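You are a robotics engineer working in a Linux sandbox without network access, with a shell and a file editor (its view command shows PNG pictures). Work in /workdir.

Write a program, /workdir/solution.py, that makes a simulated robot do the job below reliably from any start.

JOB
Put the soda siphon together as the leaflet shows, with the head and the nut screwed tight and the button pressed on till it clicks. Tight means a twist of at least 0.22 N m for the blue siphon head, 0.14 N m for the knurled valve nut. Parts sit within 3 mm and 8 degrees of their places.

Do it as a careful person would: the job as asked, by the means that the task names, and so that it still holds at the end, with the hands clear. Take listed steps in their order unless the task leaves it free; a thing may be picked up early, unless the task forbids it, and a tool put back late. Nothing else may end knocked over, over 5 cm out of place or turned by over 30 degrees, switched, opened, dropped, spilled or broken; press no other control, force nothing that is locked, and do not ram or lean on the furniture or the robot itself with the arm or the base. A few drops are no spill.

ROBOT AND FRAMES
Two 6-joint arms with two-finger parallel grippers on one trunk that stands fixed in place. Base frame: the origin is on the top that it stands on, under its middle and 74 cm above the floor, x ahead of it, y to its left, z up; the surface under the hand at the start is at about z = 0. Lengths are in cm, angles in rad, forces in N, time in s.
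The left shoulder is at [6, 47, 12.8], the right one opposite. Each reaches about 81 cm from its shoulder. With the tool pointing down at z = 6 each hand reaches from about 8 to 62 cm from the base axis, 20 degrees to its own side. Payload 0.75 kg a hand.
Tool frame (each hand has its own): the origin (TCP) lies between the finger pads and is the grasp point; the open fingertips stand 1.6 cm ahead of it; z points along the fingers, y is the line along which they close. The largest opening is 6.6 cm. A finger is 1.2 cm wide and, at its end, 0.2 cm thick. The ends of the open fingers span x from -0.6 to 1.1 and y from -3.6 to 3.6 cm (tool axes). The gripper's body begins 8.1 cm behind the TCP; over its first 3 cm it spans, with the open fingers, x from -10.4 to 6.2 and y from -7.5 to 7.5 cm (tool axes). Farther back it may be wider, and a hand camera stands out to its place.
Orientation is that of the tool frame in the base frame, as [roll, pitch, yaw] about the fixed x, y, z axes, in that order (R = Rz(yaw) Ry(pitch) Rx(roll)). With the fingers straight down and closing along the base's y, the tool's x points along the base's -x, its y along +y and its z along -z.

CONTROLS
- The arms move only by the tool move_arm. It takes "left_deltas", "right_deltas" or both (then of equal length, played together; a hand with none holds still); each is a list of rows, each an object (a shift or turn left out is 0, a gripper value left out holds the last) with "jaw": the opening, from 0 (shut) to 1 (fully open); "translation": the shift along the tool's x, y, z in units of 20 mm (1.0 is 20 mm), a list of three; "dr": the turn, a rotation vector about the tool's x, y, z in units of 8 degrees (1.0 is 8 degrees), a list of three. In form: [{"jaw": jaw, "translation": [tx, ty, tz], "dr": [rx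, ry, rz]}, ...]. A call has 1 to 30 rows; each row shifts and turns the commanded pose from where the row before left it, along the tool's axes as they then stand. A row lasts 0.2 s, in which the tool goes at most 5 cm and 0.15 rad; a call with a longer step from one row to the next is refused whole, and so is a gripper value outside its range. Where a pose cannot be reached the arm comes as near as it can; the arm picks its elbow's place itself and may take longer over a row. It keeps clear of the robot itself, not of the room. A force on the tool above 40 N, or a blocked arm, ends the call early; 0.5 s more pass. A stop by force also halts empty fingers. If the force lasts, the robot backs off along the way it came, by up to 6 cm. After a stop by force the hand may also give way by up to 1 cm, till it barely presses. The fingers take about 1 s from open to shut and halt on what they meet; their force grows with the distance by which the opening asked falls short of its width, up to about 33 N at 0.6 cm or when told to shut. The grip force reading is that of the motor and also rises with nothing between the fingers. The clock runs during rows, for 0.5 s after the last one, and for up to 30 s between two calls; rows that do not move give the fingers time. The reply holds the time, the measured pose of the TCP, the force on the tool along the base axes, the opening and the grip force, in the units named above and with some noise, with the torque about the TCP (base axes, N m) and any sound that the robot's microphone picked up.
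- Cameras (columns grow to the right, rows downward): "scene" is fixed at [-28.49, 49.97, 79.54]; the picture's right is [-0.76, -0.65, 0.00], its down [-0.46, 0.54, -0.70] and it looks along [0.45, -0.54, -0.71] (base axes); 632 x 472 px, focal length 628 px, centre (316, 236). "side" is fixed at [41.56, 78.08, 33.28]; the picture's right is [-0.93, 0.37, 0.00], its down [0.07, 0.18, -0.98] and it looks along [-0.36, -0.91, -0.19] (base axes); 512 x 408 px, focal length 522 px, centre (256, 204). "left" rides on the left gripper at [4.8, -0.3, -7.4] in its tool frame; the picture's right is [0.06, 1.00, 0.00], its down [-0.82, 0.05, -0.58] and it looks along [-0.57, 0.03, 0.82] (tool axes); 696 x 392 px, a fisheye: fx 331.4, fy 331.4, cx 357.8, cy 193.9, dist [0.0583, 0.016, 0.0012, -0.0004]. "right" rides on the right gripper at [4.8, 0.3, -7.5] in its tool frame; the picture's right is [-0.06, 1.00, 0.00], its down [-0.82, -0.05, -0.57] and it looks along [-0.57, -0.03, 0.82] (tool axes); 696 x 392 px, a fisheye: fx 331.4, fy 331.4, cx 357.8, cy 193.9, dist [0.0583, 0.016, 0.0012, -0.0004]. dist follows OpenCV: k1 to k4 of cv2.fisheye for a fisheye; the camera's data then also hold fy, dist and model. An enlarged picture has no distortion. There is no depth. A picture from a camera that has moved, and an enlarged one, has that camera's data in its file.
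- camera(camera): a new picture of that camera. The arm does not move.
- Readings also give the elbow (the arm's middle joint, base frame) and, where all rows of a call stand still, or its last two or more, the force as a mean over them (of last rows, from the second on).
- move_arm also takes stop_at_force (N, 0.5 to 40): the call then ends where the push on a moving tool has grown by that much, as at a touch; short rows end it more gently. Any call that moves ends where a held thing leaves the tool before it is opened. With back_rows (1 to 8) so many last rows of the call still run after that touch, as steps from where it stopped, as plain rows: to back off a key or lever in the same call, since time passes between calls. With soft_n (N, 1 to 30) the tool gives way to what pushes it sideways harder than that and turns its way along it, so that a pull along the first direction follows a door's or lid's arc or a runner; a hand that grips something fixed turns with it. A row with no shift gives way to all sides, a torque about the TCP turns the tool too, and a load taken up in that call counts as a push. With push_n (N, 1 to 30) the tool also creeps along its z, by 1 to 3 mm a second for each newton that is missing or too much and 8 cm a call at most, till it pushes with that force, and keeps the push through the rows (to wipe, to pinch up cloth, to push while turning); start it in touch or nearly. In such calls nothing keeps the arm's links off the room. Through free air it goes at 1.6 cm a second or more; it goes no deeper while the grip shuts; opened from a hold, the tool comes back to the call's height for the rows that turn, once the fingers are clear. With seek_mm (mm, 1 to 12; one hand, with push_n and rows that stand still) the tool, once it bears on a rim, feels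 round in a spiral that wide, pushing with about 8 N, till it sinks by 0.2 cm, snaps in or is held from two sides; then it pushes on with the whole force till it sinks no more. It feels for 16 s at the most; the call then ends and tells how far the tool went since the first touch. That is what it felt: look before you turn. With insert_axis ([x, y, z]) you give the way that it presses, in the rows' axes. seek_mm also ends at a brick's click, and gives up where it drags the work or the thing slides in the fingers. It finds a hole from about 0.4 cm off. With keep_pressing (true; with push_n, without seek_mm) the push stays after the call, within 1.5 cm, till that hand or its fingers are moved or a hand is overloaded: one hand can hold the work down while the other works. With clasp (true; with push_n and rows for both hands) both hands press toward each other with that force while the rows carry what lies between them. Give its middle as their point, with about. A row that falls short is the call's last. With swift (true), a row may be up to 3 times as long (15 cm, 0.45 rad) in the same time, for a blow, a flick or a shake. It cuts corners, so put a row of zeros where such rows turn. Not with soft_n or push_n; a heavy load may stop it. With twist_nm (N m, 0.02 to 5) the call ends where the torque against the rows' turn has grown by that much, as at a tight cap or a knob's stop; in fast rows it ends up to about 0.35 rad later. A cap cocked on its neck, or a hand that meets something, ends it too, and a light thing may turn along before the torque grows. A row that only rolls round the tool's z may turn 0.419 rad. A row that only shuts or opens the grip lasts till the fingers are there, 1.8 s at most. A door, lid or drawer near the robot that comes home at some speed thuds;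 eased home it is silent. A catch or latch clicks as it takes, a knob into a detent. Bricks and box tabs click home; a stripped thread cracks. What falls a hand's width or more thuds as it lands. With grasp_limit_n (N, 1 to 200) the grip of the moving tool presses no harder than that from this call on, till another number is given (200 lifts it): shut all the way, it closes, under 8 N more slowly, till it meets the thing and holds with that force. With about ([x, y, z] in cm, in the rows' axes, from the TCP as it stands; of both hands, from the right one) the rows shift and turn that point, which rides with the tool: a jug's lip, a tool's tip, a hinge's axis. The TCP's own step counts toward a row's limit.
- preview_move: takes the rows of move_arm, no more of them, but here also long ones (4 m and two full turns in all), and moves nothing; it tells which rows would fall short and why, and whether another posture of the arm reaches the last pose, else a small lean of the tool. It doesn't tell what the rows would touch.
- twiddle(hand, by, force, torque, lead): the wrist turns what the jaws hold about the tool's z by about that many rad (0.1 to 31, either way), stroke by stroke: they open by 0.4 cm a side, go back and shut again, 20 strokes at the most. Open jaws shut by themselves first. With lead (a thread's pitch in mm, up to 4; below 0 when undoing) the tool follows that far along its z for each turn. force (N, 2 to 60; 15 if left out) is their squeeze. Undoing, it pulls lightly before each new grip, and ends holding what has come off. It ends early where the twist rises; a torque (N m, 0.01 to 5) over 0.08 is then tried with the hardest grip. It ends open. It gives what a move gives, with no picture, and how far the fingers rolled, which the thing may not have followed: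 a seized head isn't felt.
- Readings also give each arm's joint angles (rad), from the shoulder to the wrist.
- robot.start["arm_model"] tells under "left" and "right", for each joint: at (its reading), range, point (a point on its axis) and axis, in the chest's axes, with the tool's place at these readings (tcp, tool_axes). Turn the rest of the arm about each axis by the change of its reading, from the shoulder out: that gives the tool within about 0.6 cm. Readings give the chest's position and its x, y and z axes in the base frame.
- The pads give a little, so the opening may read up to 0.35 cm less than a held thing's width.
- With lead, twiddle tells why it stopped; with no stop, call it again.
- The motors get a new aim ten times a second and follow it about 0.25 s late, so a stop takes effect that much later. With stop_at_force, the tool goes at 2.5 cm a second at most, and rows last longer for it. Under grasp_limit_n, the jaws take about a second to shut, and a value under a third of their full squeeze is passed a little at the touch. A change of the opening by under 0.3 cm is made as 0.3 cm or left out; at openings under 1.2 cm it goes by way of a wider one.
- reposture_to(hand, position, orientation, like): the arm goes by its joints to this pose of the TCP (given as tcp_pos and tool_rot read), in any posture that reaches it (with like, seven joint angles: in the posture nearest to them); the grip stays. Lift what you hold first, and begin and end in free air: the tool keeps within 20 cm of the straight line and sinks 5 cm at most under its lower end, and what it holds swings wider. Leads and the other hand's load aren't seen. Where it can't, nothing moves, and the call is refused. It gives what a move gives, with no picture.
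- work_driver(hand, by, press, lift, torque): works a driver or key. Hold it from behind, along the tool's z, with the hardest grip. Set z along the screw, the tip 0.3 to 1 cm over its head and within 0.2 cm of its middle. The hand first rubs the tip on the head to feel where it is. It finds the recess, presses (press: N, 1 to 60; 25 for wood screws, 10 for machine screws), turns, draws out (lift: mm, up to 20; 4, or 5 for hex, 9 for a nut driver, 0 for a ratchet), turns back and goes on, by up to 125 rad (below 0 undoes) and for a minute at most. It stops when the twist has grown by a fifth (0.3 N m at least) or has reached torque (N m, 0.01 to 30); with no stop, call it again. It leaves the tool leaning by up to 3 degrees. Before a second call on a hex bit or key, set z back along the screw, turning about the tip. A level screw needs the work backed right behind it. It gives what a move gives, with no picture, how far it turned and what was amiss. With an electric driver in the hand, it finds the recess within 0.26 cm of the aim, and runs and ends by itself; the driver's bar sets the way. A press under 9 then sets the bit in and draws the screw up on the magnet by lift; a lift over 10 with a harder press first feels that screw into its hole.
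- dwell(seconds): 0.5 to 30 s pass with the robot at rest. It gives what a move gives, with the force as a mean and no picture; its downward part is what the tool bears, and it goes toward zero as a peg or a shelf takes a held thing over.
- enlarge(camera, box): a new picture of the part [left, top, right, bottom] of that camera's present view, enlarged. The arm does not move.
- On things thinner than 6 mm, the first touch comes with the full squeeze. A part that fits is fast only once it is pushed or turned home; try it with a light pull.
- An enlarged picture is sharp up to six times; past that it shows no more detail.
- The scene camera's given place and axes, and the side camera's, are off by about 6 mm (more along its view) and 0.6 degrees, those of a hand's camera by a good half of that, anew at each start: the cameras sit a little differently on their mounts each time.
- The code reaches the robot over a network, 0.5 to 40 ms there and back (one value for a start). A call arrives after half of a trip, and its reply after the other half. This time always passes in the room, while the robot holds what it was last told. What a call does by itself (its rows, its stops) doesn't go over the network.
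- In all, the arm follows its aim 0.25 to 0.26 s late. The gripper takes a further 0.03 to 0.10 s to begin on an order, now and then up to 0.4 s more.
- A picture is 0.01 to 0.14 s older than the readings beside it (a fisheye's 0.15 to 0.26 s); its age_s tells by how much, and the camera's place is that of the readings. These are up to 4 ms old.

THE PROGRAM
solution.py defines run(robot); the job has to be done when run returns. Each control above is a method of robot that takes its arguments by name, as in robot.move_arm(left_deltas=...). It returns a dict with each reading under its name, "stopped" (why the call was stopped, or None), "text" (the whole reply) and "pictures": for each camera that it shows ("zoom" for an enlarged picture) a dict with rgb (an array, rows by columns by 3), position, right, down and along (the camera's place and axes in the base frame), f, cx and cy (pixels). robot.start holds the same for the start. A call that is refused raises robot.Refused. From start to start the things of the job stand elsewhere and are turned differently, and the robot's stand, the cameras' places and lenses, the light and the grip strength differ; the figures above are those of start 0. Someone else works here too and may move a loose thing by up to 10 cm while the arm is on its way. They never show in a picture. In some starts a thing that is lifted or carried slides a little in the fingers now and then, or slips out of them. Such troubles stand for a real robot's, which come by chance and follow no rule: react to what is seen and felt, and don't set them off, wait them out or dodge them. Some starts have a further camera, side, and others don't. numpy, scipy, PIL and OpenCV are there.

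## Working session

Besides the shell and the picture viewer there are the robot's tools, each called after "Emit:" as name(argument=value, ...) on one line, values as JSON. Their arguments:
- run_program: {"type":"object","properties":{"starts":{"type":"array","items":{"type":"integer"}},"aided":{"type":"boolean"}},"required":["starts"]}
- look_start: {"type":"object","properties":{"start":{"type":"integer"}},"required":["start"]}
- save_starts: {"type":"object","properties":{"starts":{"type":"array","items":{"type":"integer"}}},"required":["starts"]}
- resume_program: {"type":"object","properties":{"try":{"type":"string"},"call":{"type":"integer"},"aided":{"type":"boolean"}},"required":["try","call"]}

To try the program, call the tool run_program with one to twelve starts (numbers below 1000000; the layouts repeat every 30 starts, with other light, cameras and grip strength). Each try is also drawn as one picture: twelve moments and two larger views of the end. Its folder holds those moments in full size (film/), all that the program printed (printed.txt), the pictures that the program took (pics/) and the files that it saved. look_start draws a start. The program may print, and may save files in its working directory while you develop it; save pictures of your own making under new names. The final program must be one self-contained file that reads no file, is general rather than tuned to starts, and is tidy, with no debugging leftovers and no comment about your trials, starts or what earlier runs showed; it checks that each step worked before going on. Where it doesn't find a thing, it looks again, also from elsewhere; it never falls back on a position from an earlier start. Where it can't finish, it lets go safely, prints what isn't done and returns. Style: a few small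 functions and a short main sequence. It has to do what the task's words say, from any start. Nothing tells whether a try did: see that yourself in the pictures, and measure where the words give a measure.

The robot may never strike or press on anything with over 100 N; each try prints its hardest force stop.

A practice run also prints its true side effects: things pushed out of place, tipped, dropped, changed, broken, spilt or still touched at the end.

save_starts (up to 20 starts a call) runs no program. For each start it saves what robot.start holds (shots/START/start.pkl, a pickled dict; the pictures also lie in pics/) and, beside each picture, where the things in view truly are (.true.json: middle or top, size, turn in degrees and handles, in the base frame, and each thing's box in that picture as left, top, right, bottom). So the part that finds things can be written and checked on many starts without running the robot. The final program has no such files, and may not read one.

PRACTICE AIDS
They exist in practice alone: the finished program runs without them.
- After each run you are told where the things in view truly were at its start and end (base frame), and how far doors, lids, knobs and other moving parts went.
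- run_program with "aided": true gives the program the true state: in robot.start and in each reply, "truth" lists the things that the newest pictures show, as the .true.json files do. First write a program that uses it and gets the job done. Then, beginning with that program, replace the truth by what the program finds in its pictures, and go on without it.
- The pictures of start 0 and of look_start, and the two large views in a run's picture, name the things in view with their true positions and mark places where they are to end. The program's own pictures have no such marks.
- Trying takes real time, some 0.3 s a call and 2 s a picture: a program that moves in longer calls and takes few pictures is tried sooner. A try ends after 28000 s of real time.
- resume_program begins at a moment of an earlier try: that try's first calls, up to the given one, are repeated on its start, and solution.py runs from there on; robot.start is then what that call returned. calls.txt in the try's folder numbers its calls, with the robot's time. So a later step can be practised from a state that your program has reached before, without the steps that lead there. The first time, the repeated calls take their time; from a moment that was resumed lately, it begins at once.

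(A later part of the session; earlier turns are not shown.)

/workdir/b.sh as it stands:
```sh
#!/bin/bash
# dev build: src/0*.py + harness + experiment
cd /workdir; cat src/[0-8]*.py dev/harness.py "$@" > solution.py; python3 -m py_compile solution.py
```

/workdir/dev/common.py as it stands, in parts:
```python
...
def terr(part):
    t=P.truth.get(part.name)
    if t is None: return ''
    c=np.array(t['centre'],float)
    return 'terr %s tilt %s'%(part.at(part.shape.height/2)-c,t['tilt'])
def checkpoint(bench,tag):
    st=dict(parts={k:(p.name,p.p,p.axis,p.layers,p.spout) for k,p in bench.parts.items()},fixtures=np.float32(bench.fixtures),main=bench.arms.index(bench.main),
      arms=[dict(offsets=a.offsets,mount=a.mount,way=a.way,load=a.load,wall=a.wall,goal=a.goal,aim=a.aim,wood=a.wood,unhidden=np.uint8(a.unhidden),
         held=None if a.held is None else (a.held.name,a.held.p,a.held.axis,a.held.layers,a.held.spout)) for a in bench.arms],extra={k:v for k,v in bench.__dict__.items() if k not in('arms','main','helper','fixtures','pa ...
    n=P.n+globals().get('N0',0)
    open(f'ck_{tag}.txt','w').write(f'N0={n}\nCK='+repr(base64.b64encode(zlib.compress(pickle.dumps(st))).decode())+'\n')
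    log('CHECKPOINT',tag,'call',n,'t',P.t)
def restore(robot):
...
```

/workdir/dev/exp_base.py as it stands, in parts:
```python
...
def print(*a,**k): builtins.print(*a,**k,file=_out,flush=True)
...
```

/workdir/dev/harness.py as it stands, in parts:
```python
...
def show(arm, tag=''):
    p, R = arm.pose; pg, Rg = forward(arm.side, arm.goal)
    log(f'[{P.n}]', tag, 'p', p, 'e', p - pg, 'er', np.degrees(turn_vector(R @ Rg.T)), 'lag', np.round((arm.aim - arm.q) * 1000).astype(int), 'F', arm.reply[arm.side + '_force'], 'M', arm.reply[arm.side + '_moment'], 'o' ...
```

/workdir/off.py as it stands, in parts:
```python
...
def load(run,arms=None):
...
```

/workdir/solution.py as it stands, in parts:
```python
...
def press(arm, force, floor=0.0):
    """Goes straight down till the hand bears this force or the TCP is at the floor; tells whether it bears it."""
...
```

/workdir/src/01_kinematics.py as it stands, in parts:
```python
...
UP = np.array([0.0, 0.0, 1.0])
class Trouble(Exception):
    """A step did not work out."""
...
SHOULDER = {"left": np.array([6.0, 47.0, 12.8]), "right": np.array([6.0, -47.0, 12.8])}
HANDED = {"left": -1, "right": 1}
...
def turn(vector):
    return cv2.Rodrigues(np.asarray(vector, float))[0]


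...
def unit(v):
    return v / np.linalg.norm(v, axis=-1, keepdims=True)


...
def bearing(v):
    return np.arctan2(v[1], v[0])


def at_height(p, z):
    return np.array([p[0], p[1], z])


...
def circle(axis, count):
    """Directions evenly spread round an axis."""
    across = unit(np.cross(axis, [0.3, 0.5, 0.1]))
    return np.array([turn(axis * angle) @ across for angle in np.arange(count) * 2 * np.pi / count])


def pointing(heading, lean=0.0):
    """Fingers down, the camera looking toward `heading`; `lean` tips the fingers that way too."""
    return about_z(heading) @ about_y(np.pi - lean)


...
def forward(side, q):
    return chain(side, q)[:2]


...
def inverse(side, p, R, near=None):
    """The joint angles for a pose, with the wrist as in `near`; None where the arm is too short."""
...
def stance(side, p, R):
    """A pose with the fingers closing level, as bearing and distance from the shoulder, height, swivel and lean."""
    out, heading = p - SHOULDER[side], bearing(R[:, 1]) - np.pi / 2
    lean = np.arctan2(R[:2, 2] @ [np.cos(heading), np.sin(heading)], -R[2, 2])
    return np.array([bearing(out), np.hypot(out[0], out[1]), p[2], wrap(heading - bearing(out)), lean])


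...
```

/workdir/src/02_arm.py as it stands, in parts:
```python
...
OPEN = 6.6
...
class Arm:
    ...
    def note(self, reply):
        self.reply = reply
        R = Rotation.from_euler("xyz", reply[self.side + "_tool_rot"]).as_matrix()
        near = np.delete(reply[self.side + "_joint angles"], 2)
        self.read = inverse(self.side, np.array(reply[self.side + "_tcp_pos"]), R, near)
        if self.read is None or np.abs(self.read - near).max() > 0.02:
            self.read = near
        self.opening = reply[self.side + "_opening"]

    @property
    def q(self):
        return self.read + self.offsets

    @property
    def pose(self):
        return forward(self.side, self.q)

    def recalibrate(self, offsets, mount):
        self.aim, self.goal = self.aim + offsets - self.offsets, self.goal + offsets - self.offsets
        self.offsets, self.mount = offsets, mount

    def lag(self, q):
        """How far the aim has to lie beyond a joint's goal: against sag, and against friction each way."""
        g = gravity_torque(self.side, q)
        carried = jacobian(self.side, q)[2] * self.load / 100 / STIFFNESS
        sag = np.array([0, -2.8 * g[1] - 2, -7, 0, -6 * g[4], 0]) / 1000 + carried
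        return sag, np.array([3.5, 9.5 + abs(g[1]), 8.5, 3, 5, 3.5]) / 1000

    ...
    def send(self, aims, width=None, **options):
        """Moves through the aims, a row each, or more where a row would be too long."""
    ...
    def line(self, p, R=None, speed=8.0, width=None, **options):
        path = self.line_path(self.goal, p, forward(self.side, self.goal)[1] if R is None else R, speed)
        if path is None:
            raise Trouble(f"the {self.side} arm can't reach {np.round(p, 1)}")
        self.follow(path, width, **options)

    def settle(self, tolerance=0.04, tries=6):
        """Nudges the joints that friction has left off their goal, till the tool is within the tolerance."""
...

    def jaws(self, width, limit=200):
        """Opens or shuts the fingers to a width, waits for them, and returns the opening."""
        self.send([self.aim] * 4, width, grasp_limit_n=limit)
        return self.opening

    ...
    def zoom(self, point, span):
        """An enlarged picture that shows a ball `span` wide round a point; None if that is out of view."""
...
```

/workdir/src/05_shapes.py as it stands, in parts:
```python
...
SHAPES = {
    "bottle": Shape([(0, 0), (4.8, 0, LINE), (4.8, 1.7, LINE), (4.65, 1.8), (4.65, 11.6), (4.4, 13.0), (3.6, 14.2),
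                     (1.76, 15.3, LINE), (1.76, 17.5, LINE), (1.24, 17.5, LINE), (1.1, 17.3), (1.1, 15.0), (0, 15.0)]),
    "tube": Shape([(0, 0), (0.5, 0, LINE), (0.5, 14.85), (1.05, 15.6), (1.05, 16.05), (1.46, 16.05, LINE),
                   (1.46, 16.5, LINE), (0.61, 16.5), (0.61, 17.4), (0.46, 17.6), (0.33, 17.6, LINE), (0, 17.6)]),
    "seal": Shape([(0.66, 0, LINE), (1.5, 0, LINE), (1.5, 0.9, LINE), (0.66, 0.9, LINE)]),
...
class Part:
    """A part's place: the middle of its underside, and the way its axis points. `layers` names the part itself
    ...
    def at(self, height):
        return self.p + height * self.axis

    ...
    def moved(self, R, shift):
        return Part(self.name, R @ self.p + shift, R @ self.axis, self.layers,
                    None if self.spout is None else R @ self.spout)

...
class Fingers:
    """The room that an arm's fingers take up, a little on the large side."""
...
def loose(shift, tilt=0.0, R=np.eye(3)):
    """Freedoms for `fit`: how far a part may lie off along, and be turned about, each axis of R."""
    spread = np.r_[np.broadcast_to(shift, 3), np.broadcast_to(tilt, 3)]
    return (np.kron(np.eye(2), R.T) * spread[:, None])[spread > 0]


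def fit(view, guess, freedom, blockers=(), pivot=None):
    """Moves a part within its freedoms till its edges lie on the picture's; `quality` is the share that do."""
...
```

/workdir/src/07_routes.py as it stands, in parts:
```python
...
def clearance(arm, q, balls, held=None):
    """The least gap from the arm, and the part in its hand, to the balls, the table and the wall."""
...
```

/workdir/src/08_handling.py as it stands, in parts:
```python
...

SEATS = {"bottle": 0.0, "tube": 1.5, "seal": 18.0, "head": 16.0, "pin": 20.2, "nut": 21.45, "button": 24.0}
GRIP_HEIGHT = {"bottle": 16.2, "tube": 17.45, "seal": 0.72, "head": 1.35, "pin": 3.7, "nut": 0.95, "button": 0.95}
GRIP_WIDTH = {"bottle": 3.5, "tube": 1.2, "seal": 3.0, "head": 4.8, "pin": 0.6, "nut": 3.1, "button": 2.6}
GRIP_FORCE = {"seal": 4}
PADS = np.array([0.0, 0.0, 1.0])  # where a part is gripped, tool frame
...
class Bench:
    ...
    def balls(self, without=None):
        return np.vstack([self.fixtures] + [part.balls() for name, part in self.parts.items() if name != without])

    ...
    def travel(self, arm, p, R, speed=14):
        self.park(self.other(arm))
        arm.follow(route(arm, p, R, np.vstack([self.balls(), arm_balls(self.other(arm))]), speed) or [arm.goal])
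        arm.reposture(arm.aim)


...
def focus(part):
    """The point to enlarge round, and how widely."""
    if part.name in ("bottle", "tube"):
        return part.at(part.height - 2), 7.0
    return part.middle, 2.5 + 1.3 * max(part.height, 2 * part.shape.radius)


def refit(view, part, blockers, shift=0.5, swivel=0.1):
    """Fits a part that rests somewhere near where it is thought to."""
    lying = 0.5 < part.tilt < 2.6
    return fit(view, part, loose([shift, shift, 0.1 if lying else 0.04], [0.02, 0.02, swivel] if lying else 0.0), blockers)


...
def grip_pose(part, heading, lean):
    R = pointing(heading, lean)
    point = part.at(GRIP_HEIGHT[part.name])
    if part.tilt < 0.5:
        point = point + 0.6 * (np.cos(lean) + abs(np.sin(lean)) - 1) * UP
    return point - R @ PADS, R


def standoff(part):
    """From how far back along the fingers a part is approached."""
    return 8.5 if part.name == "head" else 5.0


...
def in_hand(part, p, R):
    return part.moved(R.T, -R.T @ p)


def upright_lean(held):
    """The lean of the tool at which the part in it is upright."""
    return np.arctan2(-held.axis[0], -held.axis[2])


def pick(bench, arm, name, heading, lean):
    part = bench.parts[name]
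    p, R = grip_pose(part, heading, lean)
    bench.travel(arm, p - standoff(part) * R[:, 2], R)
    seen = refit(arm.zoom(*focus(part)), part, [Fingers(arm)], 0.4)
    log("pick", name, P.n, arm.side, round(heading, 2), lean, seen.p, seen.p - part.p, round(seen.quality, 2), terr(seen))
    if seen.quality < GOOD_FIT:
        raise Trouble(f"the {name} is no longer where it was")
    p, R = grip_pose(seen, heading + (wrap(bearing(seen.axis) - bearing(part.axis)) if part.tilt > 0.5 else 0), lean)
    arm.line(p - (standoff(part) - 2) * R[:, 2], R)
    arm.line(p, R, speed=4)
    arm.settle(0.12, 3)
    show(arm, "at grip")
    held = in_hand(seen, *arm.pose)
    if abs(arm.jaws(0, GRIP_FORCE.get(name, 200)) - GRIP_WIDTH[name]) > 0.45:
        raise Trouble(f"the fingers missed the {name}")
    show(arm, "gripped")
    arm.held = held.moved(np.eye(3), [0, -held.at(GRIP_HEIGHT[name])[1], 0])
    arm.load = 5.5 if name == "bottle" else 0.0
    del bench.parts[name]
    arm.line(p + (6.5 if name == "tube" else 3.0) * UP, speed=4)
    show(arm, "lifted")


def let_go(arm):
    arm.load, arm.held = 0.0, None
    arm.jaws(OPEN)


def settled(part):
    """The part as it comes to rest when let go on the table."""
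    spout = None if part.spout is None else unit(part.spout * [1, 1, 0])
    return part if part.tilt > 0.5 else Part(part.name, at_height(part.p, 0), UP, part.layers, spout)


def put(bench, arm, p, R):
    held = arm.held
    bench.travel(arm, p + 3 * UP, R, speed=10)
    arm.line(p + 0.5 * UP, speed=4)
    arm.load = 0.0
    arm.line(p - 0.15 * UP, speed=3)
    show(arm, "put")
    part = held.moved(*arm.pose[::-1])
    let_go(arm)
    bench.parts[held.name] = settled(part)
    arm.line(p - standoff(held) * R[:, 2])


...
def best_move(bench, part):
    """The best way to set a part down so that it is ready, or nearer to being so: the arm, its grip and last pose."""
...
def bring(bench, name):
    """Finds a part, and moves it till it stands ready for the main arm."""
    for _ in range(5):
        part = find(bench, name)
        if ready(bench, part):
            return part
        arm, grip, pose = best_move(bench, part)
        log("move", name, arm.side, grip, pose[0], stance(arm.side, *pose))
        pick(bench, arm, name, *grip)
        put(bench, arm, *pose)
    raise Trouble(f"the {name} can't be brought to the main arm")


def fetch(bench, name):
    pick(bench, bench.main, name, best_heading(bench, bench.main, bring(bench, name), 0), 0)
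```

```bash
cd /workdir && cat $(ls -d runs/* | tail -1)/out.txt | cut -c1-190
```

```text
held 7 [-0.08  0.05  1.96] [-0.01 -0.   -1.  ] was [0.01 0.   1.8 ] [ 0. -0. -1.] 0.59 terr [ 0.15 -0.1   0.03] tilt 1
stack 8 [ 20.55 -21.38   0.2 ] [ 0.04 -0.16  0.08] 0.76 terr [ 0.15 -0.08  0.15] tilt 0
[13] above p [ 20.62 -21.28  27.8 ] e [0.01 0.   0.14] er [ 0.22 -0.02 -0.06] lag [ -1  -1 -11   2   3  -3] F [-4.8, -6.4, -6.6] M [0.09, -0.11, -0.03] o 3.11 29.8
[14] z 22.64 p [ 20.69 -21.35  24.6 ] e [ 0.09 -0.06  0.15] er [ 0.29 -0.2  -0.16] lag [  0 -21   2  -3  -3  -3] F [5.4, 10.6, 10.0] M [-0.34, 0.19, -0.04] o 3.11 30.0
[15] press p [ 20.73 -21.35  24.53] e [ 0.13 -0.06  0.25] er [ 0.44 -0.36  0.08] lag [ 7  7  4 -1 -3  2] F [5.2, 3.8, 18.9] M [-0.3, 0.37, -0.01] o 3.11 29.6
[15] z 22.56 p [ 20.73 -21.35  24.53] e [ 0.13 -0.06  0.25] er [ 0.44 -0.36  0.08] lag [ 7  7  4 -1 -3  2] F [5.2, 3.8, 18.9] M [-0.3, 0.37, -0.01] o 3.11 29.6
CHECKPOINT nuton call 413 t 637.0
[16] twist 0.55 z 22.12 j5 -2.17 Fz 5.4 Mz 0.05 o 3.11
[17] twist 0.55 z 21.98 j5 -1.62 Fz 5.3 Mz 0.01 o 3.11
[18] twist 0.55 z 21.85 j5 -1.07 Fz 6.3 Mz 0.02 o 3.11
[19] twist 0.55 z 21.83 j5 -0.51 Fz 8.7 Mz 0.04 o 3.11
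[20] twist 0.55 z 21.83 j5 0.04 Fz 7.5 Mz 0.07 o 3.11
[21] twist 0.55 z 21.85 j5 0.59 Fz 0.0 Mz 0.09 o 3.11
[22] twist 0.55 z 21.84 j5 1.15 Fz -6.6 Mz 0.1 o 3.11
[23] twist 0.55 z 21.79 j5 1.70 Fz -7.1 Mz 0.05 o 3.11
[24] twist 0.55 z 21.78 j5 2.24 Fz -8.7 Mz 0.07 o 3.11
[25] twist 0.55 z 21.77 j5 2.79 Fz -8.1 Mz 0.04 o 3.11
regrip 32 [ 20.31 -21.38  21.77] [-0.09  0.04 -0.  ] 0.54 [21.8, 23.5] 0 [ 20.  -21.3   8.8] 27.0
[38] press p [ 20.28 -21.33  23.65] e [-0.03  0.05  0.41] er [ 0.57 -0.28 -0.08] lag [-5  7  9 -4 -7  1] F [0.9, 5.3, 22.3] M [-0.37, 0.32, 0.05] o 3.0 30.0
[39] twist 0.55 z 21.69 j5 -2.20 Fz 19.2 Mz 0.05 o 3.0
[40] twist 0.55 z 21.69 j5 -1.65 Fz 13.8 Mz 0.08 o 3.0
[41] twist 0.55 z 21.63 j5 -1.09 Fz 15.2 Mz 0.04 o 3.0
[42] twist 0.55 z 21.61 j5 -0.54 Fz 16.6 Mz 0.07 o 3.0
[43] twist 0.55 z 21.63 j5 0.01 Fz 17.1 Mz 0.05 o 3.0
[44] twist 0.55 z 21.61 j5 0.56 Fz 14.0 Mz 0.08 o 3.0
[45] twist 0.55 z 21.59 j5 1.11 Fz 8.4 Mz 0.06 o 3.0
[46] twist 0.55 z 21.57 j5 1.66 Fz 6.9 Mz 0.07 o 3.0
[47] twist 0.55 z 21.55 j5 2.21 Fz 5.0 Mz 0.09 o 3.0
[48] twist 0.55 z 21.53 j5 2.75 Fz 14.0 Mz 0.04 o 3.0
regrip 55 [ 20.24 -21.45  21.54] [-0.21 -0.06  0.01] 0.48 [21.7, 23.4] 0 [ 20.1 -21.3   8.8] 27.0
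[58] press p [ 20.19 -21.41  23.47] e [-0.06  0.04  0.49] er [ 0.77 -0.47  0.2 ] lag [ -6 -15   8   4  -5  -3] F [4.3, 11.6, 13.4] M [-0.6, 0.04, -0.02] o 3.11 30.0
[59] press p [ 20.23 -21.43  23.39] e [-0.01  0.02  0.61] er [ 1.09 -0.31  0.32] lag [-1 13 10 -2 -6  5] F [0.8, 3.0, 21.7] M [-0.38, 0.16, 0.09] o 3.11 29.7
[60] twist 0.55 z 21.36 j5 -2.21 Fz 22.9 Mz 0.09 o 3.11
[61] twist 0.55 z 21.35 j5 -1.67 Fz 13.2 Mz 0.05 o 3.11
[62] twist 0.55 z 21.34 j5 -1.11 Fz 17.4 Mz 0.07 o 3.11
[63] twist 0.55 z 21.32 j5 -0.57 Fz 16.0 Mz 0.06 o 3.11
[64] twist 0.55 z 21.32 j5 -0.01 Fz 16.1 Mz 0.08 o 3.11
[65] twist 0.55 z 21.28 j5 0.54 Fz 14.7 Mz 0.07 o 3.11
[66] twist 0.55 z 21.22 j5 1.09 Fz 15.0 Mz 0.03 o 3.11
[67] twist 0.55 z 21.19 j5 1.64 Fz 16.7 Mz 0.1 o 3.11
[68] twist 0.55 z 21.17 j5 2.19 Fz 9.3 Mz 0.08 o 3.11
[69] twist 0.55 z 21.13 j5 2.74 Fz 6.7 Mz 0.08 o 3.11
regrip 76 [ 20.27 -21.43  21.45] [-0.06  0.03  0.  ] 0.52 [21.5, 23.2] 0 [ 20.1 -21.3   8.8] 26.0
[79] press p [ 20.26 -21.41  23.29] e [-0.01  0.03  0.39] er [ 0.28  0.01 -0.24] lag [ -3   3  12   1 -13  -7] F [-0.5, 2.9, 21.8] M [-0.62, 0.06, -0.03] o 3.03 30.0
[80] twist 0.55 z 21.32 j5 -2.21 Fz 8.5 Mz 0.08 o 3.0
[81] twist 0.55 z 21.32 j5 -1.67 Fz 11.5 Mz 0.05 o 3.0
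[82] twist 0.55 z 21.32 j5 -1.12 Fz 11.7 Mz 0.12 o 3.0
[83] twist 0.55 z 21.28 j5 -0.57 Fz 6.7 Mz 0.05 o 3.0
[84] twist 0.55 z 21.26 j5 -0.02 Fz 16.6 Mz 0.1 o 3.0
[85] twist 0.55 z 21.25 j5 0.53 Fz 16.7 Mz 0.06 o 3.0
[86] twist 0.55 z 21.22 j5 1.08 Fz 15.4 Mz 0.06 o 3.0
[87] twist 0.55 z 21.14 j5 1.61 Fz 18.3 Mz 0.28 o 3.0
{'nut': (132.0, 0, [21.4, 23.1], [20.0, -21.3, 22.3]), 'bottle': (25.0, 0, [0.0, 17.5], [20.0, -21.3, 8.8]), 'pin': (4.0, 0, [20.2, 24.9], [20.0, -21.3, 22.5])}
CHECKPOINT nutdone call 490 t 762.8
find button 97 [12.   27.    0.82] [12.14 26.96 -0.04] [0. 0. 1.] 0.98 terr [ 0.04 -0.04 -0.01] tilt 0
move button left (np.float64(0.37171688033165395), 0.3) [12.72  0.19  2.06] [-1.43 47.29  2.06 -1.01  0.3 ]
pick button 100 left 0.37 0.3 [12.11 27.17 -0.03] [-0.03  0.21  0.  ] 0.82 terr [ 0.01  0.17 -0.01] tilt 0
[102] at grip p [11.83 27.01  2.12] e [-0.   -0.05  0.1 ] er [-0.27  0.12 -0.05] lag [-2  8  1 -5 -3  8] F [-2.5, -2.0, 7.5] M [0.35, 0.05, 0.17] o 6.59 0.1
[103] gripped p [11.9  27.01  2.06] e [ 0.07 -0.05  0.04] er [-0.26  0.06  0.12] lag [ 1  5  1 -3 -1  5] F [1.8, 4.7, 7.1] M [-0.37, 0.16, -0.02] o 2.48 30.1
[104] lifted p [11.73 26.98  4.97] e [-0.11 -0.09 -0.05] er [-0.02  0.12 -0.39] lag [  0 -24 -15   2   9   0] F [0.6, -0.8, -13.3] M [-0.37, -0.02, -0.16] o 2.48 30.1
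[108] put p [12.88  0.15  2.02] e [ 0.16 -0.04  0.12] er [-0.29 -0.3   0.08] lag [-2 -2  1  7 -1 -4] F [0.6, -1.0, 8.2] M [0.4, 0.03, -0.13] o 2.48 29.8
find button 115 [12.65 -0.08  0.82] [12.55  0.04 -0.01] [0. 0. 1.] 0.88 terr [-0.05  0.04  0.01] tilt 0
pick button 118 right 0.49 0 [12.68  0.03 -0.  ] [ 0.13 -0.01  0.01] 0.87 terr [0.08 0.03 0.02] tilt 0
[120] at grip p [12.71 -0.01  1.94] e [ 0.02 -0.04 -0.01] er [ 0.09  0.1  -0.18] lag [-2 -5 -2  1 -2  3] F [0.5, -1.5, 4.5] M [-0.45, 0.1, -0.01] o 6.59 0.0
Traceback (most recent call last):
  File "solution.py", line 1408, in run
    try: experiment(P)
         ~~~~~~~~~~^^^
  File "solution.py", line 1447, in experiment
    fetch(b,'button'); checkpoint(b,'button'); mate(b); press(arm,22); press(arm,33); add(b,'button')
    ~~~~~^^^^^^^^^^^^
  File "solution.py", line 1238, in fetch
    pick(bench, bench.main, name, best_heading(bench, bench.main, bring(bench, name), 0), 0)
    ~~~~^^^^^^^^^^^^^^^^^^^^^^^^^^^^^^^^^^^^^^^^^^^^^^^^^^^^^^^^^^^^^^^^^^^^^^^^^^^^^^^^^^^^
  File "solution.py", line 1110, in pick
    raise Trouble(f"the fingers missed the {name}")
<run_path>.Trouble: the fingers missed the button

wall 254 s cpu 7 s
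```

```bash
cd /workdir
python3 - <<'E'
import pickle
log=pickle.load(open('/workdir/runs/020_start48/log.pkl','rb'))
for n,k,r in log[-5:]:
    print(n,k.get('n'),r.get('time_s'),r.get('right_opening'),r.get('right_gripper_force'),r.get('right_tcp_pos'),r.get('right_force'),[t for t in r.get('truth') or [] if 'button' in t['name']])
print(log[-1][2]['text'][-400:])
E
```

```text
reposture_to 117 817.2 6.59 0.1 [12.59, -0.09, 7.15] [0.4, -4.6, 3.3] [{'name': 'red thumb button', 'centre': [12.6, 0.0, 0.8], 'size': [2.6, 2.6, 1.6], 'yaw': 81.0, 'tilt': 0, 'foot_top_z': [0.0, 1.7]}]
enlarge 118 None None None None None [{'name': 'red thumb button', 'centre': [12.6, 0.0, 0.8], 'size': [2.6, 2.6, 1.6], 'yaw': 81.0, 'tilt': 0, 'foot_top_z': [0.0, 1.7]}]
move_arm 119 819.0 6.59 0.1 [12.72, -0.38, 5.01] [-0.1, 2.2, 5.8] [{'name': 'red thumb button', 'centre': [14.9, 9.6, 0.8], 'size': [2.6, 2.6, 1.6], 'yaw': 84.0, 'tilt': 0, 'foot_top_z': [0.0, 1.7]}]
move_arm 120 820.9 6.59 0.0 [12.72, -0.39, 1.97] [0.5, -1.5, 4.5] [{'name': 'red thumb button', 'centre': [14.9, 9.6, 0.8], 'size': [2.6, 2.6, 1.6], 'yaw': 84.0, 'tilt': 0, 'foot_top_z': [0.0, 1.7]}]
move_arm 121 823.0 0.0 21.2 [12.71, -0.42, 1.9] [-0.1, -4.0, 3.2] [{'name': 'red thumb button', 'centre': [14.9, 9.6, 0.8], 'size': [2.6, 2.6, 1.6], 'yaw': 84.0, 'tilt': 0, 'foot_top_z': [0.0, 1.7]}]
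-0.1, -4.0, 3.2]
right_mean force: [-0.68, -3.89, 3.5]
right_moment: [-0.06, 0.08, -0.04]
right_opening: 0.0
right_gripper_force: 21.2
right_joint angles: [1.422, 0.538, 0.0, 1.506, 0.014, 1.105, 0.819]
right_elbow: [8.99, -26.79, 35.49]
right joints allow a turn about the tool's z of: [2.094, -3.84]
chest position: [0.0, 0.01, 12.82]
chest axes: [[1.0, 0.0, 0.0], [0.0, 1.0, 0.0], [0.0, 0.0, 1.0]]
```

View /workdir/runs/020_start48/film.png

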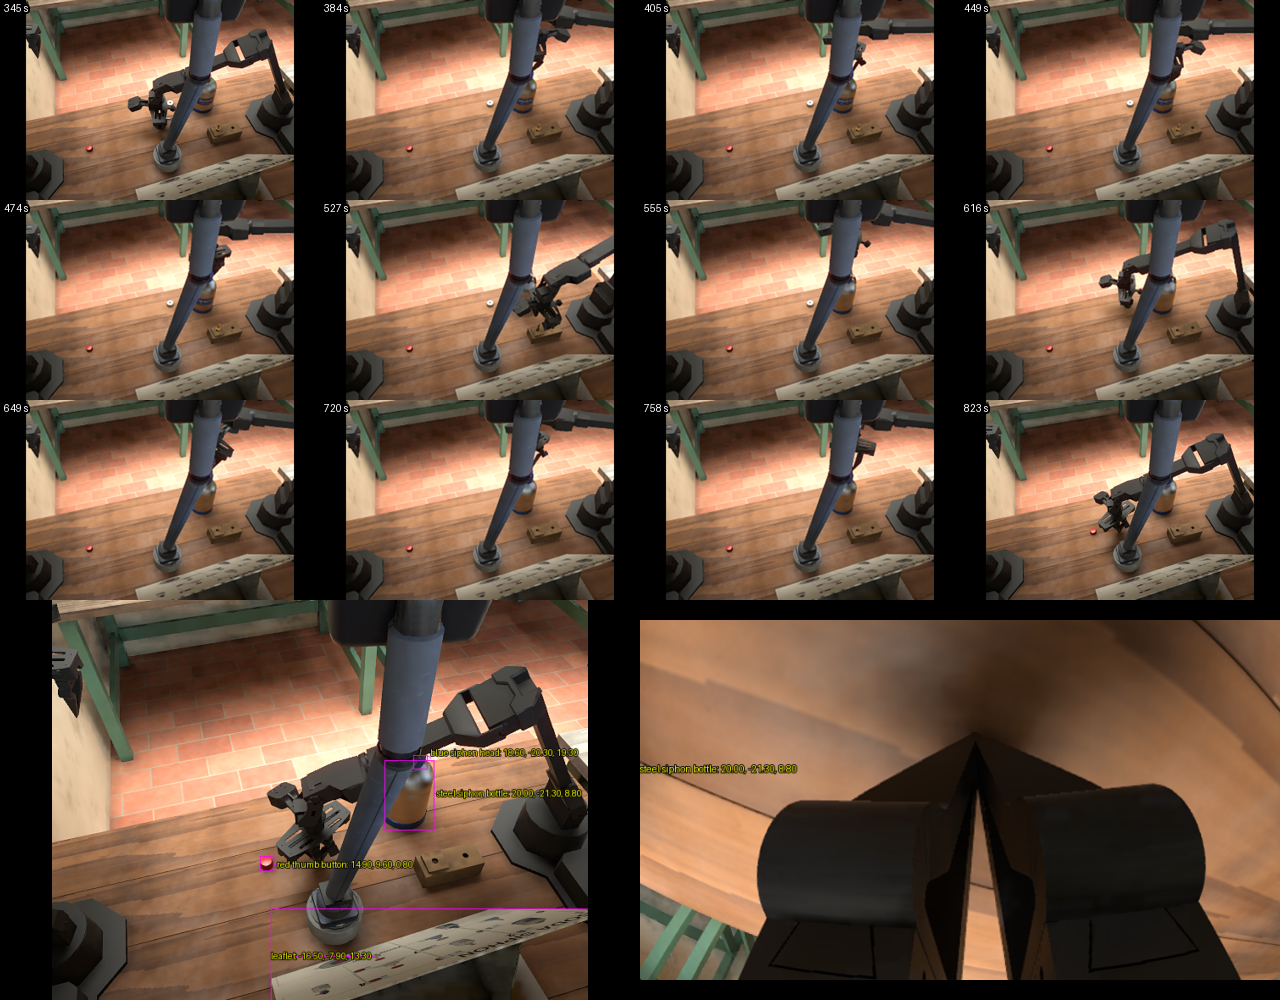

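```bash
cd /workdir
python3 - <<'E'
s=open('src/02_arm.py').read()
s=s.replace('''        self.opening = reply[self.side + "_opening"]
''','''        self.opening = reply[self.side + "_opening"]
        self.push, self.torque = reply[self.side + "_force"][2], reply[self.side + "_moment"][2]
''')
s=s.replace('''    def jaws(self, width, limit=200):''','''    def press(self, force, floor=0.0):
        """Goes straight down till the hand stands and bears this force; False if the TCP gets to the floor first."""
        p, sunk = forward(self.side, self.goal)[0], 0.0
        for _ in range(24):
            z = self.pose[0][2]
            if z < floor:
                break
            if self.push > force - 2 and sunk < 0.1 or self.push > 32:
                return True
            p = p - np.clip((force - self.push) / 24, 0.15, 0.5) * UP
            self.line(p, speed=4)
            sunk = z - self.pose[0][2]
            log(f"[{P.n}] press {force} z {self.pose[0][2]:.2f} e {self.pose[0] - p} Fz {self.push}")
        return False

    def ease_off(self):
        """Takes the push and the twist off the hand, where it is."""
        self.load, self.goal = 0.0, self.q
        self.send([self.goal + self.lag(self.goal)[0]])

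    def jaws(self, width, limit=200):''')
s=s.replace('''    def recalibrate(self''','''    @property
    def carried(self):
        """The part in the hand, in the base frame."""
        return self.held.moved(*self.pose[::-1])

    def recalibrate(self''')
open('src/02_arm.py','w').write(s)

s=open('src/08_handling.py').read()
s=s.replace('"pin": 20.2, "nut": 21.45, "button": 24.0','"pin": 20.2, "nut": 21.4, "button": 24.0').replace('{"seal": 4}','{"seal": 5}')
s=s.replace('''def let_go(arm):
    arm.load, arm.held = 0.0, None
    arm.jaws(OPEN)
''','''def let_go(arm, back):
    """Opens the hand where it is, and draws it back along the fingers."""
    arm.ease_off()
    arm.held = None
    arm.jaws(OPEN)
    p, R = arm.pose
    arm.line(p - back * R[:, 2])
''')
s=s.replace('''    arm.line(p - 0.15 * UP, speed=3)
    show(arm, "put")
    part = held.moved(*arm.pose[::-1])
    let_go(arm)
    bench.parts[held.name] = settled(part)
    arm.line(p - standoff(held) * R[:, 2])
''','''    arm.press(9, p[2] - 0.1)
    show(arm, "put")
    bench.parts[held.name] = settled(arm.carried)
    let_go(arm, standoff(held))
''')
open('src/08_handling.py','w').write(s)
E
cat > src/09_fitting.py <<'E'
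# ---------------------------------------------------------------- fitting the parts onto the bottle

SIGHT_OFFSETS = {"tube": (0.0, 1.5), "head": (2.9, 3.0), "pin": (1.8, 2.5)}  # how far short of and above the stack
ENTERED = {"tube": 1.8, "seal": 19.1, "head": 17.2, "pin": 20.55, "nut": 22.25, "button": 24.8}  # once lower than this
THREADS = {"head": (16.9, 0.3, 0.22), "nut": (21.9, 0.15, 0.14)}  # height at the thread's start, pitch, twist in N m
TAMP_WIDTH = {"seal": 1.8, "nut": 1.4, "button": 0.8}
TIPS = np.array([0.2, 0.0, 1.6])


def carrying_pose(held, point, heading):
    """The tool's pose that has the part in it upright, with the middle of its underside at a point."""
    R = pointing(heading, upright_lean(held))
    return point - R @ held.p, R


def sight(bench, heading):
    """Brings the part in the main hand near the top of the stack, and measures both from that one standpoint."""
    arm, stack = bench.main, bench.parts["bottle"]
    short, above = SIGHT_OFFSETS.get(arm.held.name, (2.8, 3.0))
    bench.travel(arm, *carrying_pose(arm.held, stack.top + above * UP - short * pointing(heading)[:, 0], heading), speed=10)
    (p, R), part = arm.pose, arm.carried
    view = arm.zoom(part.middle, 3 + part.height * 0.7 + part.shape.radius)
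    part = fit(view, part, loose([0.2, 0.08, 0.12], [0.015, 0.05, 0], R), [Fingers(arm)], p + R @ PADS)
    log("held", part.name, P.n, in_hand(part, p, R).p, in_hand(part, p, R).axis, "was", arm.held.p, arm.held.axis, round(part.quality, 2), terr(part))
    arm.held = in_hand(part, p, R)
    seen = refit(arm.zoom(*focus(stack)), stack, [Fingers(arm), part])
    log("stack", P.n, seen.p, seen.p - stack.p, round(seen.quality, 2), terr(seen))
    if seen.quality < 0.35:
        raise Trouble("the bottle is no longer where it was")
    stack.p = at_height(seen.p, 0)


def twist(arm, angle):
    """Turns the part in the hand clockwise about its axis, along its thread, keeping the push on it."""
    p, R = forward(arm.side, arm.goal)
    pivot, axis, path = p + R @ (arm.held.p * [1, 0, 1]), R @ arm.held.axis, [arm.goal]
    pitch = THREADS[arm.held.name][1] if arm.held.name in THREADS else 0.0
    for a in np.linspace(0, angle, int(abs(angle) / 0.14) + 2)[1:]:
        T = turn(-a * axis)
        path.append(inverse(arm.side, pivot + T @ (p - pivot) - pitch * a / (2 * np.pi) * axis, T @ R, path[-1]))
    aims = [arm.aim + q - arm.goal for q in path[1:]]
    arm.goal = path[-1]
    arm.send(aims)
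    log(f"[{P.n}] twist {angle:.2f} z {arm.carried.p[2]:.2f} j5 {arm.q[5]:.2f} Fz {arm.push} Mz {arm.torque} o {arm.opening}")


def lower(bench, point, heading):
    """Lowers the part in the main hand from over a point, with a twist where it catches; tells whether it went in."""
    arm, name = bench.main, bench.main.held.name

    def bears(level):
        return arm.press(8 if name == "seal" else 13, carrying_pose(arm.held, at_height(point, level), heading)[0][2])

    arm.line(*carrying_pose(arm.held, point + 0.6 * UP, heading), speed=4)
    arm.settle(0.06, 4)
    show(arm, "above")
    if name == "tube" and not bears(point[2] - 1.0):
        arm.line(*carrying_pose(arm.held, at_height(point, SEATS[name] + 1.5), heading), speed=5)
    for angle in (0.4, 0.4, 0):
        if not bears(SEATS[name] - 0.6):
            raise Trouble(f"the {name} finds nothing under it")
        log("bears at %.2f" % arm.carried.p[2], P.truth[name]["foot_top_z"], P.truth[name]["tilt"], T(name) - T("bottle"))
        if arm.carried.p[2] < ENTERED[name]:
            return True
        if angle:
            twist(arm, angle)
    return False


def mate(bench):
    """Sets the part in the main hand into or onto the stack, feeling round for the place if it catches."""
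    arm, stack, name = bench.main, bench.parts["bottle"], bench.main.held.name
    heading = bearing(stack.p - SHOULDER[arm.side]) + (2.7 if name in THREADS else 0.4)
    for shift in (0 * UP, *0.15 * circle(UP, 4)[[0, 2, 1, 3]]):
        sight(bench, heading)
        if lower(bench, stack.top + shift, heading):
            stack.layers[name] = THREADS[name][0] if name in THREADS else min(arm.carried.p[2], ENTERED[name])
            if name in THREADS:
                stroke(bench, name, [])
            return unhand(bench)
        arm.ease_off()
        arm.line(arm.pose[0] + (stack.height + 1 - arm.carried.p[2]) * UP, speed=4)
    raise Trouble(f"the {name} does not go on")


def unhand(bench):
    """Lets go of the part on the stack, and notes where that has left the stack and the spout."""
    stack, part = bench.parts["bottle"], bench.main.carried
    stack.p = at_height(part.p, 0)
    if part.name == "head":
        stack.spout = unit(part.spout * [1, 1, 0])
    let_go(bench.main, 5.0)


def look_down(bench, heading):
    """Brings the empty main hand over the stack, and measures where the stack stands."""
    arm, stack = bench.main, bench.parts["bottle"]
    name = list(stack.layers)[-1]
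    top = Part(name, stack.at(stack.layers[name]))
    p, R = grip_pose(top, heading, 0)
    bench.travel(arm, at_height(p, max(p[2] + 5, stack.height + 3)), R)
    seen = refit(arm.zoom(*focus(stack)), stack, [Fingers(arm)], 0.4)
    log("look_down", P.n, seen.p, seen.p - stack.p, round(seen.quality, 2), terr(seen), stack.layers[name], P.truth[name]["foot_top_z"], P.truth[name]["tilt"], P.truth["bottle"]["yaw"])
    if seen.quality < 0.35:
        raise Trouble("the bottle is no longer where it was")
    stack.p = at_height(seen.p, 0)


def stroke(bench, name, drag):
    """Screws the part in the main hand on as far as the wrist turns; tells whether it is tight. The bottle is kept
    from turning along by the push on it. `drag` gathers what the twist reads while the thread runs freely."""
    arm, layers, (_, pitch, tight) = bench.main, bench.parts["bottle"].layers, THREADS[name]
    push, step = 18, 0.55
    arm.press(push)
    while (room := 2.85 - HANDED[arm.side] * arm.goal[5]) > 0.15:
        twist(arm, min(step, room))
        layers[name] = max(layers[name] - pitch * min(step, room) / (2 * np.pi), SEATS[name])
        excess = arm.torque - np.median(drag + [0.08])
        if excess > 1.25 * tight:
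            return True
        if excess > 0.1:
            push, step = min(push + 5, 32), 0.15
            arm.press(push)
        else:
            drag.append(arm.torque)
    return False


def tighten(bench, name):
    """Grips a screw part anew and turns it, till it is tight."""
    arm, stack, drag = bench.main, bench.parts["bottle"], []
    for _ in range(8):
        headings = bearing(stack.p - SHOULDER[arm.side]) + np.arange(2.75, 0, -0.1)
        heading = next(h for h in headings if name != "head" or abs(pointing(h)[:, 1] @ stack.spout) < 0.45)
        look_down(bench, heading)
        part = Part(name, stack.at(stack.layers[name]), spout=stack.spout if name == "head" else None)
        grip(arm, part, *grip_pose(part, heading, 0))
        tight = stroke(bench, name, drag)
        unhand(bench)
        if tight:
            stack.layers[name] = SEATS[name]
            return
    raise Trouble(f"the {name} does not get tight")


def tamp(bench, name, force):
    """Presses on the top part with the fingertips, and checks by their height that it is home."""
    arm, stack = bench.main, bench.parts["bottle"]
    heading = bearing(stack.p - SHOULDER[arm.side]) + 0.4
    look_down(bench, heading)
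    R, top = pointing(heading), stack.layers[name] + SHAPES[name].height
    arm.line(stack.at(top + 1.2) - R @ TIPS, R, width=TAMP_WIDTH[name])
    arm.settle(0.08, 3)
    home = SEATS[name] + SHAPES[name].height + TIPS[2]
    arm.press(force, home - 0.5)
    miss = arm.pose[0][2] - home
    log("tamp", name, "miss %.2f" % miss, P.truth[name]["foot_top_z"], P.truth[name]["tilt"], T(name) - T("bottle"))
    arm.ease_off()
    arm.line(arm.pose[0] + 4 * UP)
    arm.jaws(OPEN)
    if abs(miss) > 0.25:
        raise Trouble(f"the {name} is not home")
    stack.layers[name] = SEATS[name]


def install(bench, name):
    if name not in bench.parts["bottle"].layers:
        if bench.main.held is None:
            fetch(bench, name)
        mate(bench)
    if name in THREADS:
        tighten(bench, name)
    if name in TAMP_WIDTH:
        tamp(bench, name, 14 if name == "nut" else 31)


def recover(bench):
    """Frees the hands after a mishap, and notes where a part was lost."""
    for arm in bench.arms:
        if arm.held is not None and abs(arm.opening - GRIP_WIDTH[arm.held.name]) < 0.6:
            arm.line(arm.pose[0] + 3 * UP)
        elif arm.held is not None or arm.opening < OPEN - 0.3 or clearance(arm, arm.q, bench.balls()) < 2:
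            if arm.held is not None:
                bench.parts[arm.held.name] = settled(arm.carried)
            let_go(arm, 5.0)


def persist(bench, step, name):
    """Does a step, and again after a mishap."""
    for tries_left in range(5, -1, -1):
        try:
            return step(bench, name)
        except Trouble as trouble:
            if not tries_left:
                raise
            print(f"{trouble}; trying again")
            log("TROUBLE", P.n, trouble, {k: (v["centre"], v["tilt"]) for k, v in P.truth.items()})
            recover(bench)
E
python3 - <<'E'
s=open('/workdir/src/08_handling.py').read()
old=s[s.index('    arm.line(p - (standoff(part) - 2) * R[:, 2], R)'):s.index('def let_go')]
new='''    arm.line(p - (standoff(part) - 2) * R[:, 2], R)
    grip(arm, seen, p, R)
    arm.load = 5.5 if name == "bottle" else 0.0
    del bench.parts[name]
    arm.line(p + (6.5 if name == "tube" else 3.0) * UP, speed=4)
    show(arm, "lifted")


'''
s=s.replace(old,new)
s=s.replace('''def pick(bench, arm, name, heading, lean):''','''def grip(arm, part, p, R):
    arm.line(p, R, speed=4)
    arm.settle(0.1, 3)
    show(arm, "at grip")
    held = in_hand(part, *arm.pose)
    if abs(arm.jaws(0, GRIP_FORCE.get(part.name, 200)) - GRIP_WIDTH[part.name]) > 0.45:
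        raise Trouble(f"the fingers missed the {part.name}")
    show(arm, "gripped")
    arm.held = held.moved(np.eye(3), [0, -held.at(GRIP_HEIGHT[part.name])[1], 0])


def pick(bench, arm, name, heading, lean):''')
s=s.replace('''        arm, grip, pose = best_move(bench, part)
        log("move", name, arm.side, grip, pose[0], stance(arm.side, *pose))
        pick(bench, arm, name, *grip)''','''        arm, hold, pose = best_move(bench, part)
        log("move", name, arm.side, hold, pose[0], stance(arm.side, *pose))
        pick(bench, arm, name, *hold)''')
s=s.replace('"seal": 3.0, "head": 4.8','"seal": 2.8, "head": 4.8')
s=s.replace('''    if part.name in ("bottle", "tube"):
        return part.at(part.height - 2), 7.0''','''    if part.name in ("bottle", "tube"):
        return part.at(part.height - 1.5), 7.0''')
open('/workdir/src/08_handling.py','w').write(s)
E
cat > dev/e27.py <<'E'
def experiment(robot):
    b=restore(robot); arm=b.main; b.parts['bottle'].layers['nut']=21.4
    try: tamp(b,'nut',14)
    except Trouble as e: log(e)
    persist(b,fetch,'button'); checkpoint(b,'button'); mate(b); checkpoint(b,'buttonon'); tamp(b,'button',31)
E
./b.sh dev/common.py runs/020_start48/ck_nutdone.txt dev/e27.py
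```

```text
(no output)
```

Emit:
resume_program(try="runs/020_start48", call=490, aided=true)

```text
start 48: the program ran to its end; ended at 909 s after 98 calls; force stops 0; side effects: none; picture: runs/021_start48/film.png
truly, at the start (base frame, cm): steel siphon bottle middle [15.3, -34.1, 8.8], turned -105.0 degrees; dip tube middle [4.0, -27.2, 9.2], turned 90.0 degrees; red neck seal middle [10.4, 6.4, 0.5], turned -7.0 degrees; brass valve pin middle [4.0, -20.8, 6.4], turned 90.0 degrees; blue siphon head middle [22.3, 23.2, 1.6], turned 24.0 degrees; knurled valve nut middle [24.5, -8.5, 0.9], turned 59.0 degrees; red thumb button middle [12.1, 27.0, 0.8], turned -118.0 degrees
truly, at the end (base frame, cm): steel siphon bottle middle [20.0, -21.3, 8.8], turned 25.0 degrees; blue siphon head middle [18.6, -20.3, 19.3], turned 144.0 degrees; knurled valve nut middle [20.0, -21.3, 22.3], turned 132.0 degrees; red thumb button middle [20.0, -21.3, 24.7], turned 80.0 degrees; leaflet middle [-16.5, -7.9, 13.3], turned 92.0 degrees
the fingers missed the button; trying again
```

```bash
cd /workdir && cat $(ls -d runs/* | tail -1)/out.txt | cut -c1-190
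```

```text
look_down 5 [ 20.12 -21.34   0.04] [-0.15  0.09  0.04] 0.63 terr [ 0.12 -0.04 -0.01] tilt 0 21.4 [21.4, 23.1] 0 25.0
[8] press 14 z 25.57 e [ 0.03 -0.04 -0.03] Fz 7.3
[9] press 14 z 25.40 e [-0.13  0.05  0.08] Fz 6.6
[10] press 14 z 24.97 e [-0.01  0.01 -0.05] Fz 6.5
[11] press 14 z 24.78 e [0.04 0.02 0.08] Fz 15.5
[12] press 14 z 24.78 e [0.03 0.01 0.23] Fz 10.0
[13] press 14 z 24.78 e [ 0.02 -0.01  0.4 ] Fz 12.7
tamp nut miss 0.08 [21.4, 23.1] 0 [ 0.   0.  13.5]
find button 21 [12.   27.    0.82] [12.16 26.99 -0.05] [0. 0. 1.] 0.97 terr [ 0.06 -0.01 -0.03] tilt 0
move button left (np.float64(0.3728215995771187), 0.3) [12.72  0.19  2.06] [-1.43 47.29  2.06 -1.01  0.3 ]
pick button 24 left 0.37 0.3 [12.15 27.15 -0.04] [-0.01  0.17  0.01] 0.84 terr [ 0.05  0.15 -0.02] tilt 0
[26] at grip p [11.85 27.    2.05] e [-0.02 -0.04  0.04] er [-0.18  0.2  -0.2 ] lag [-2  6  1 -6 -2 11] F [-1.9, -2.0, 8.7] M [0.36, -0.03, 0.15] o 6.59 0.1
[27] gripped p [11.92 27.01  2.  ] e [ 0.05 -0.03 -0.01] er [-0.18  0.2  -0.02] lag [ 2  4  1 -5  1 10] F [-0.3, 0.5, 11.0] M [0.06, 0.05, 0.08] o 2.48 30.0
[28] lifted p [11.75 26.95  5.  ] e [-0.12 -0.1  -0.01] er [0.14 0.16 0.06] lag [  0 -26 -11  -1   3  -4] F [0.9, -1.1, -11.8] M [-0.32, 0.01, -0.17] o 2.48 30.1
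[32] press 9 z 2.55 e [ 0.   -0.    0.15] Fz 6.3
[33] press 9 z 2.44 e [ 0.04 -0.25  0.19] Fz 1.0
[34] press 9 z 1.99 e [-0.02 -0.06  0.08] Fz 5.7
[35] press 9 z 1.95 e [-0.02 -0.05  0.19] Fz 10.3
[35] put p [12.7   0.14  1.95] e [-0.02 -0.05  0.19] er [-0.14 -0.13 -0.05] lag [ 2 -2  3  5 -7 -6] F [2.7, -3.9, 10.3] M [0.5, 0.06, -0.16] o 2.48 30.0
find button 43 [12.45 -0.09  0.82] [12.45  0.07  0.01] [0. 0. 1.] 0.89 terr [-0.05  0.07  0.03] tilt 0
pick button 46 right 0.49 0 [12.53  0.11 -0.02] [ 0.08  0.05 -0.03] 0.87 terr [0.03 0.11 0.  ] tilt 0
[51] at grip p [12.51 -0.03  1.72] e [-0.03 -0.14 -0.21] er [-0.29  0.11 -0.13] lag [ -2 -43   0   1   5  -4] F [1.8, 14.8, -5.2] M [0.37, -0.19, 0.03] o 6.59 0.1
TROUBLE 52 the fingers missed the button {'bottle': ([20.0, -21.3, 8.8], 0), 'pin': ([20.0, -21.3, 22.5], 0), 'head': ([18.6, -20.3, 19.3], 0), 'nut': ([20.0, -21.3, 22.3], 0), 'button': ([1
find button 59 [12.45  0.07  0.83] [13.49  1.43  1.29] [ 1.   -0.03  0.03] 0.4 terr [-0.49 -8.19  0.51] tilt 0
find button 60 [14.85  9.27  0.  ] [14.76  9.65 -0.01] [0. 0. 1.] 0.86 terr [-0.04  0.05  0.01] tilt 0
pick button 63 right 1.42 0 [14.82  9.6  -0.03] [ 0.06 -0.05 -0.01] 0.87 terr [ 0.02 -0.   -0.  ] tilt 0
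[67] at grip p [14.76  9.59  1.87] e [-0.06 -0.01 -0.05] er [-0.01 -0.05  0.07] lag [  1 -43 -17   5   6  -7] F [0.0, -4.9, -7.1] M [0.43, -0.16, -0.01] o 6.59 0.0
[68] gripped p [14.69  9.65  2.08] e [-0.13  0.05  0.16] er [0.11 0.01 0.36] lag [  1 -42 -12   4   2  -3] F [1.2, -1.0, -0.7] M [0.32, -0.14, 0.03] o 2.48 29.6
[69] lifted p [14.84  9.58  4.69] e [ 0.02 -0.02 -0.24] er [-0.01 -0.05 -0.15] lag [ -3 -48 -24   4  13   1] F [-0.6, 1.0, -8.4] M [0.43, -0.11, 0.06] o 2.48 29.7
CHECKPOINT button call 559 t 873.8
held button 72 [-0.06  0.17  2.14] [ 0.02  0.   -1.  ] was [-0.02  0.    1.9 ] [ 0. -0. -1.] 0.88 terr [ 0.15  0.14 -0.04] tilt 0
stack 73 [ 20.16 -21.29   0.05] [0.04 0.05 0.05] 0.61 terr [ 0.16  0.01 -0.  ] tilt 0
[75] above p [ 20.3  -21.36  27.62] e [-0.02 -0.03 -0.02] er [-0.    0.16  0.19] lag [  4 -26 -15   0   3   1] F [2.0, 0.8, -7.1] M [0.32, -0.3, -0.04] o 2.48 30.1
[76] press 13 z 27.12 e [-0.05 -0.07 -0.02] Fz 7.7
[77] press 13 z 26.87 e [-0.05 -0.04 -0.05] Fz 7.3
[78] press 13 z 26.63 e [-0.04  0.   -0.05] Fz 6.8
[79] press 13 z 26.39 e [-0.05  0.   -0.03] Fz 7.8
[80] press 13 z 26.27 e [ 0.08 -0.09  0.07] Fz 6.7
[81] press 13 z 26.05 e [-0.02 -0.01  0.11] Fz 9.5
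[82] press 13 z 26.05 e [-0.04  0.01  0.25] Fz 11.1
bears at 23.91 [24.0, 25.7] 1 [ 0.  0. 16.]
CHECKPOINT buttonon call 575 t 894.6
look_down 88 [ 20.11 -21.3    0.08] [-0.02 -0.04  0.08] 0.68 terr [0.11 0.   0.03] tilt 0 23.9073015359217 [24.0, 25.7] 0 25.0
[91] press 31 z 27.82 e [ 0.08 -0.04 -0.03] Fz 8.7
[92] press 31 z 27.37 e [ 0.03 -0.    0.02] Fz 8.2
[93] press 31 z 27.30 e [-0.02 -0.06  0.44] Fz 13.2
[94] SOUND heard: snap
[94] press 31 z 27.19 e [-0.02  0.01  0.84] Fz 29.9
[95] press 31 z 27.19 e [-0.01  0.03  0.99] Fz 32.0
tamp button miss -0.06 [23.9, 25.5] 1 [ 0.   0.  15.9]
wall 147 s cpu 13 s
```

```bash
cd /workdir
python3 - <<'E'
import pickle
log=pickle.load(open('/workdir/runs/021_start48/log.pkl','rb'))
r=log[94][2]; print({k:v for k,v in r.items() if k not in('text','truth') and not k.startswith(('left','chest'))})
E
```

```text
{'stopped': None, 'time_s': 903.0, 'right_tcp_pos': [19.89, -21.37, 27.02], 'right_tool_rot': [-3.138, 0.019, -1.552], 'right_force': [4.1, 5.5, 29.9], 'right_moment': [-0.5, 0.28, 0.06], 'right_opening': 0.74, 'right_gripper_force': 0.1, 'right_joint angles': [1.072, -0.229, 0.0, 1.677, 0.005, 1.674, -0.518], 'right_elbow': [5.49, -47.9, 43.42], "right joints allow a turn about the tool's z of": [3.491, -2.443], 'heard': 'snap', 'pictures': {}}
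```

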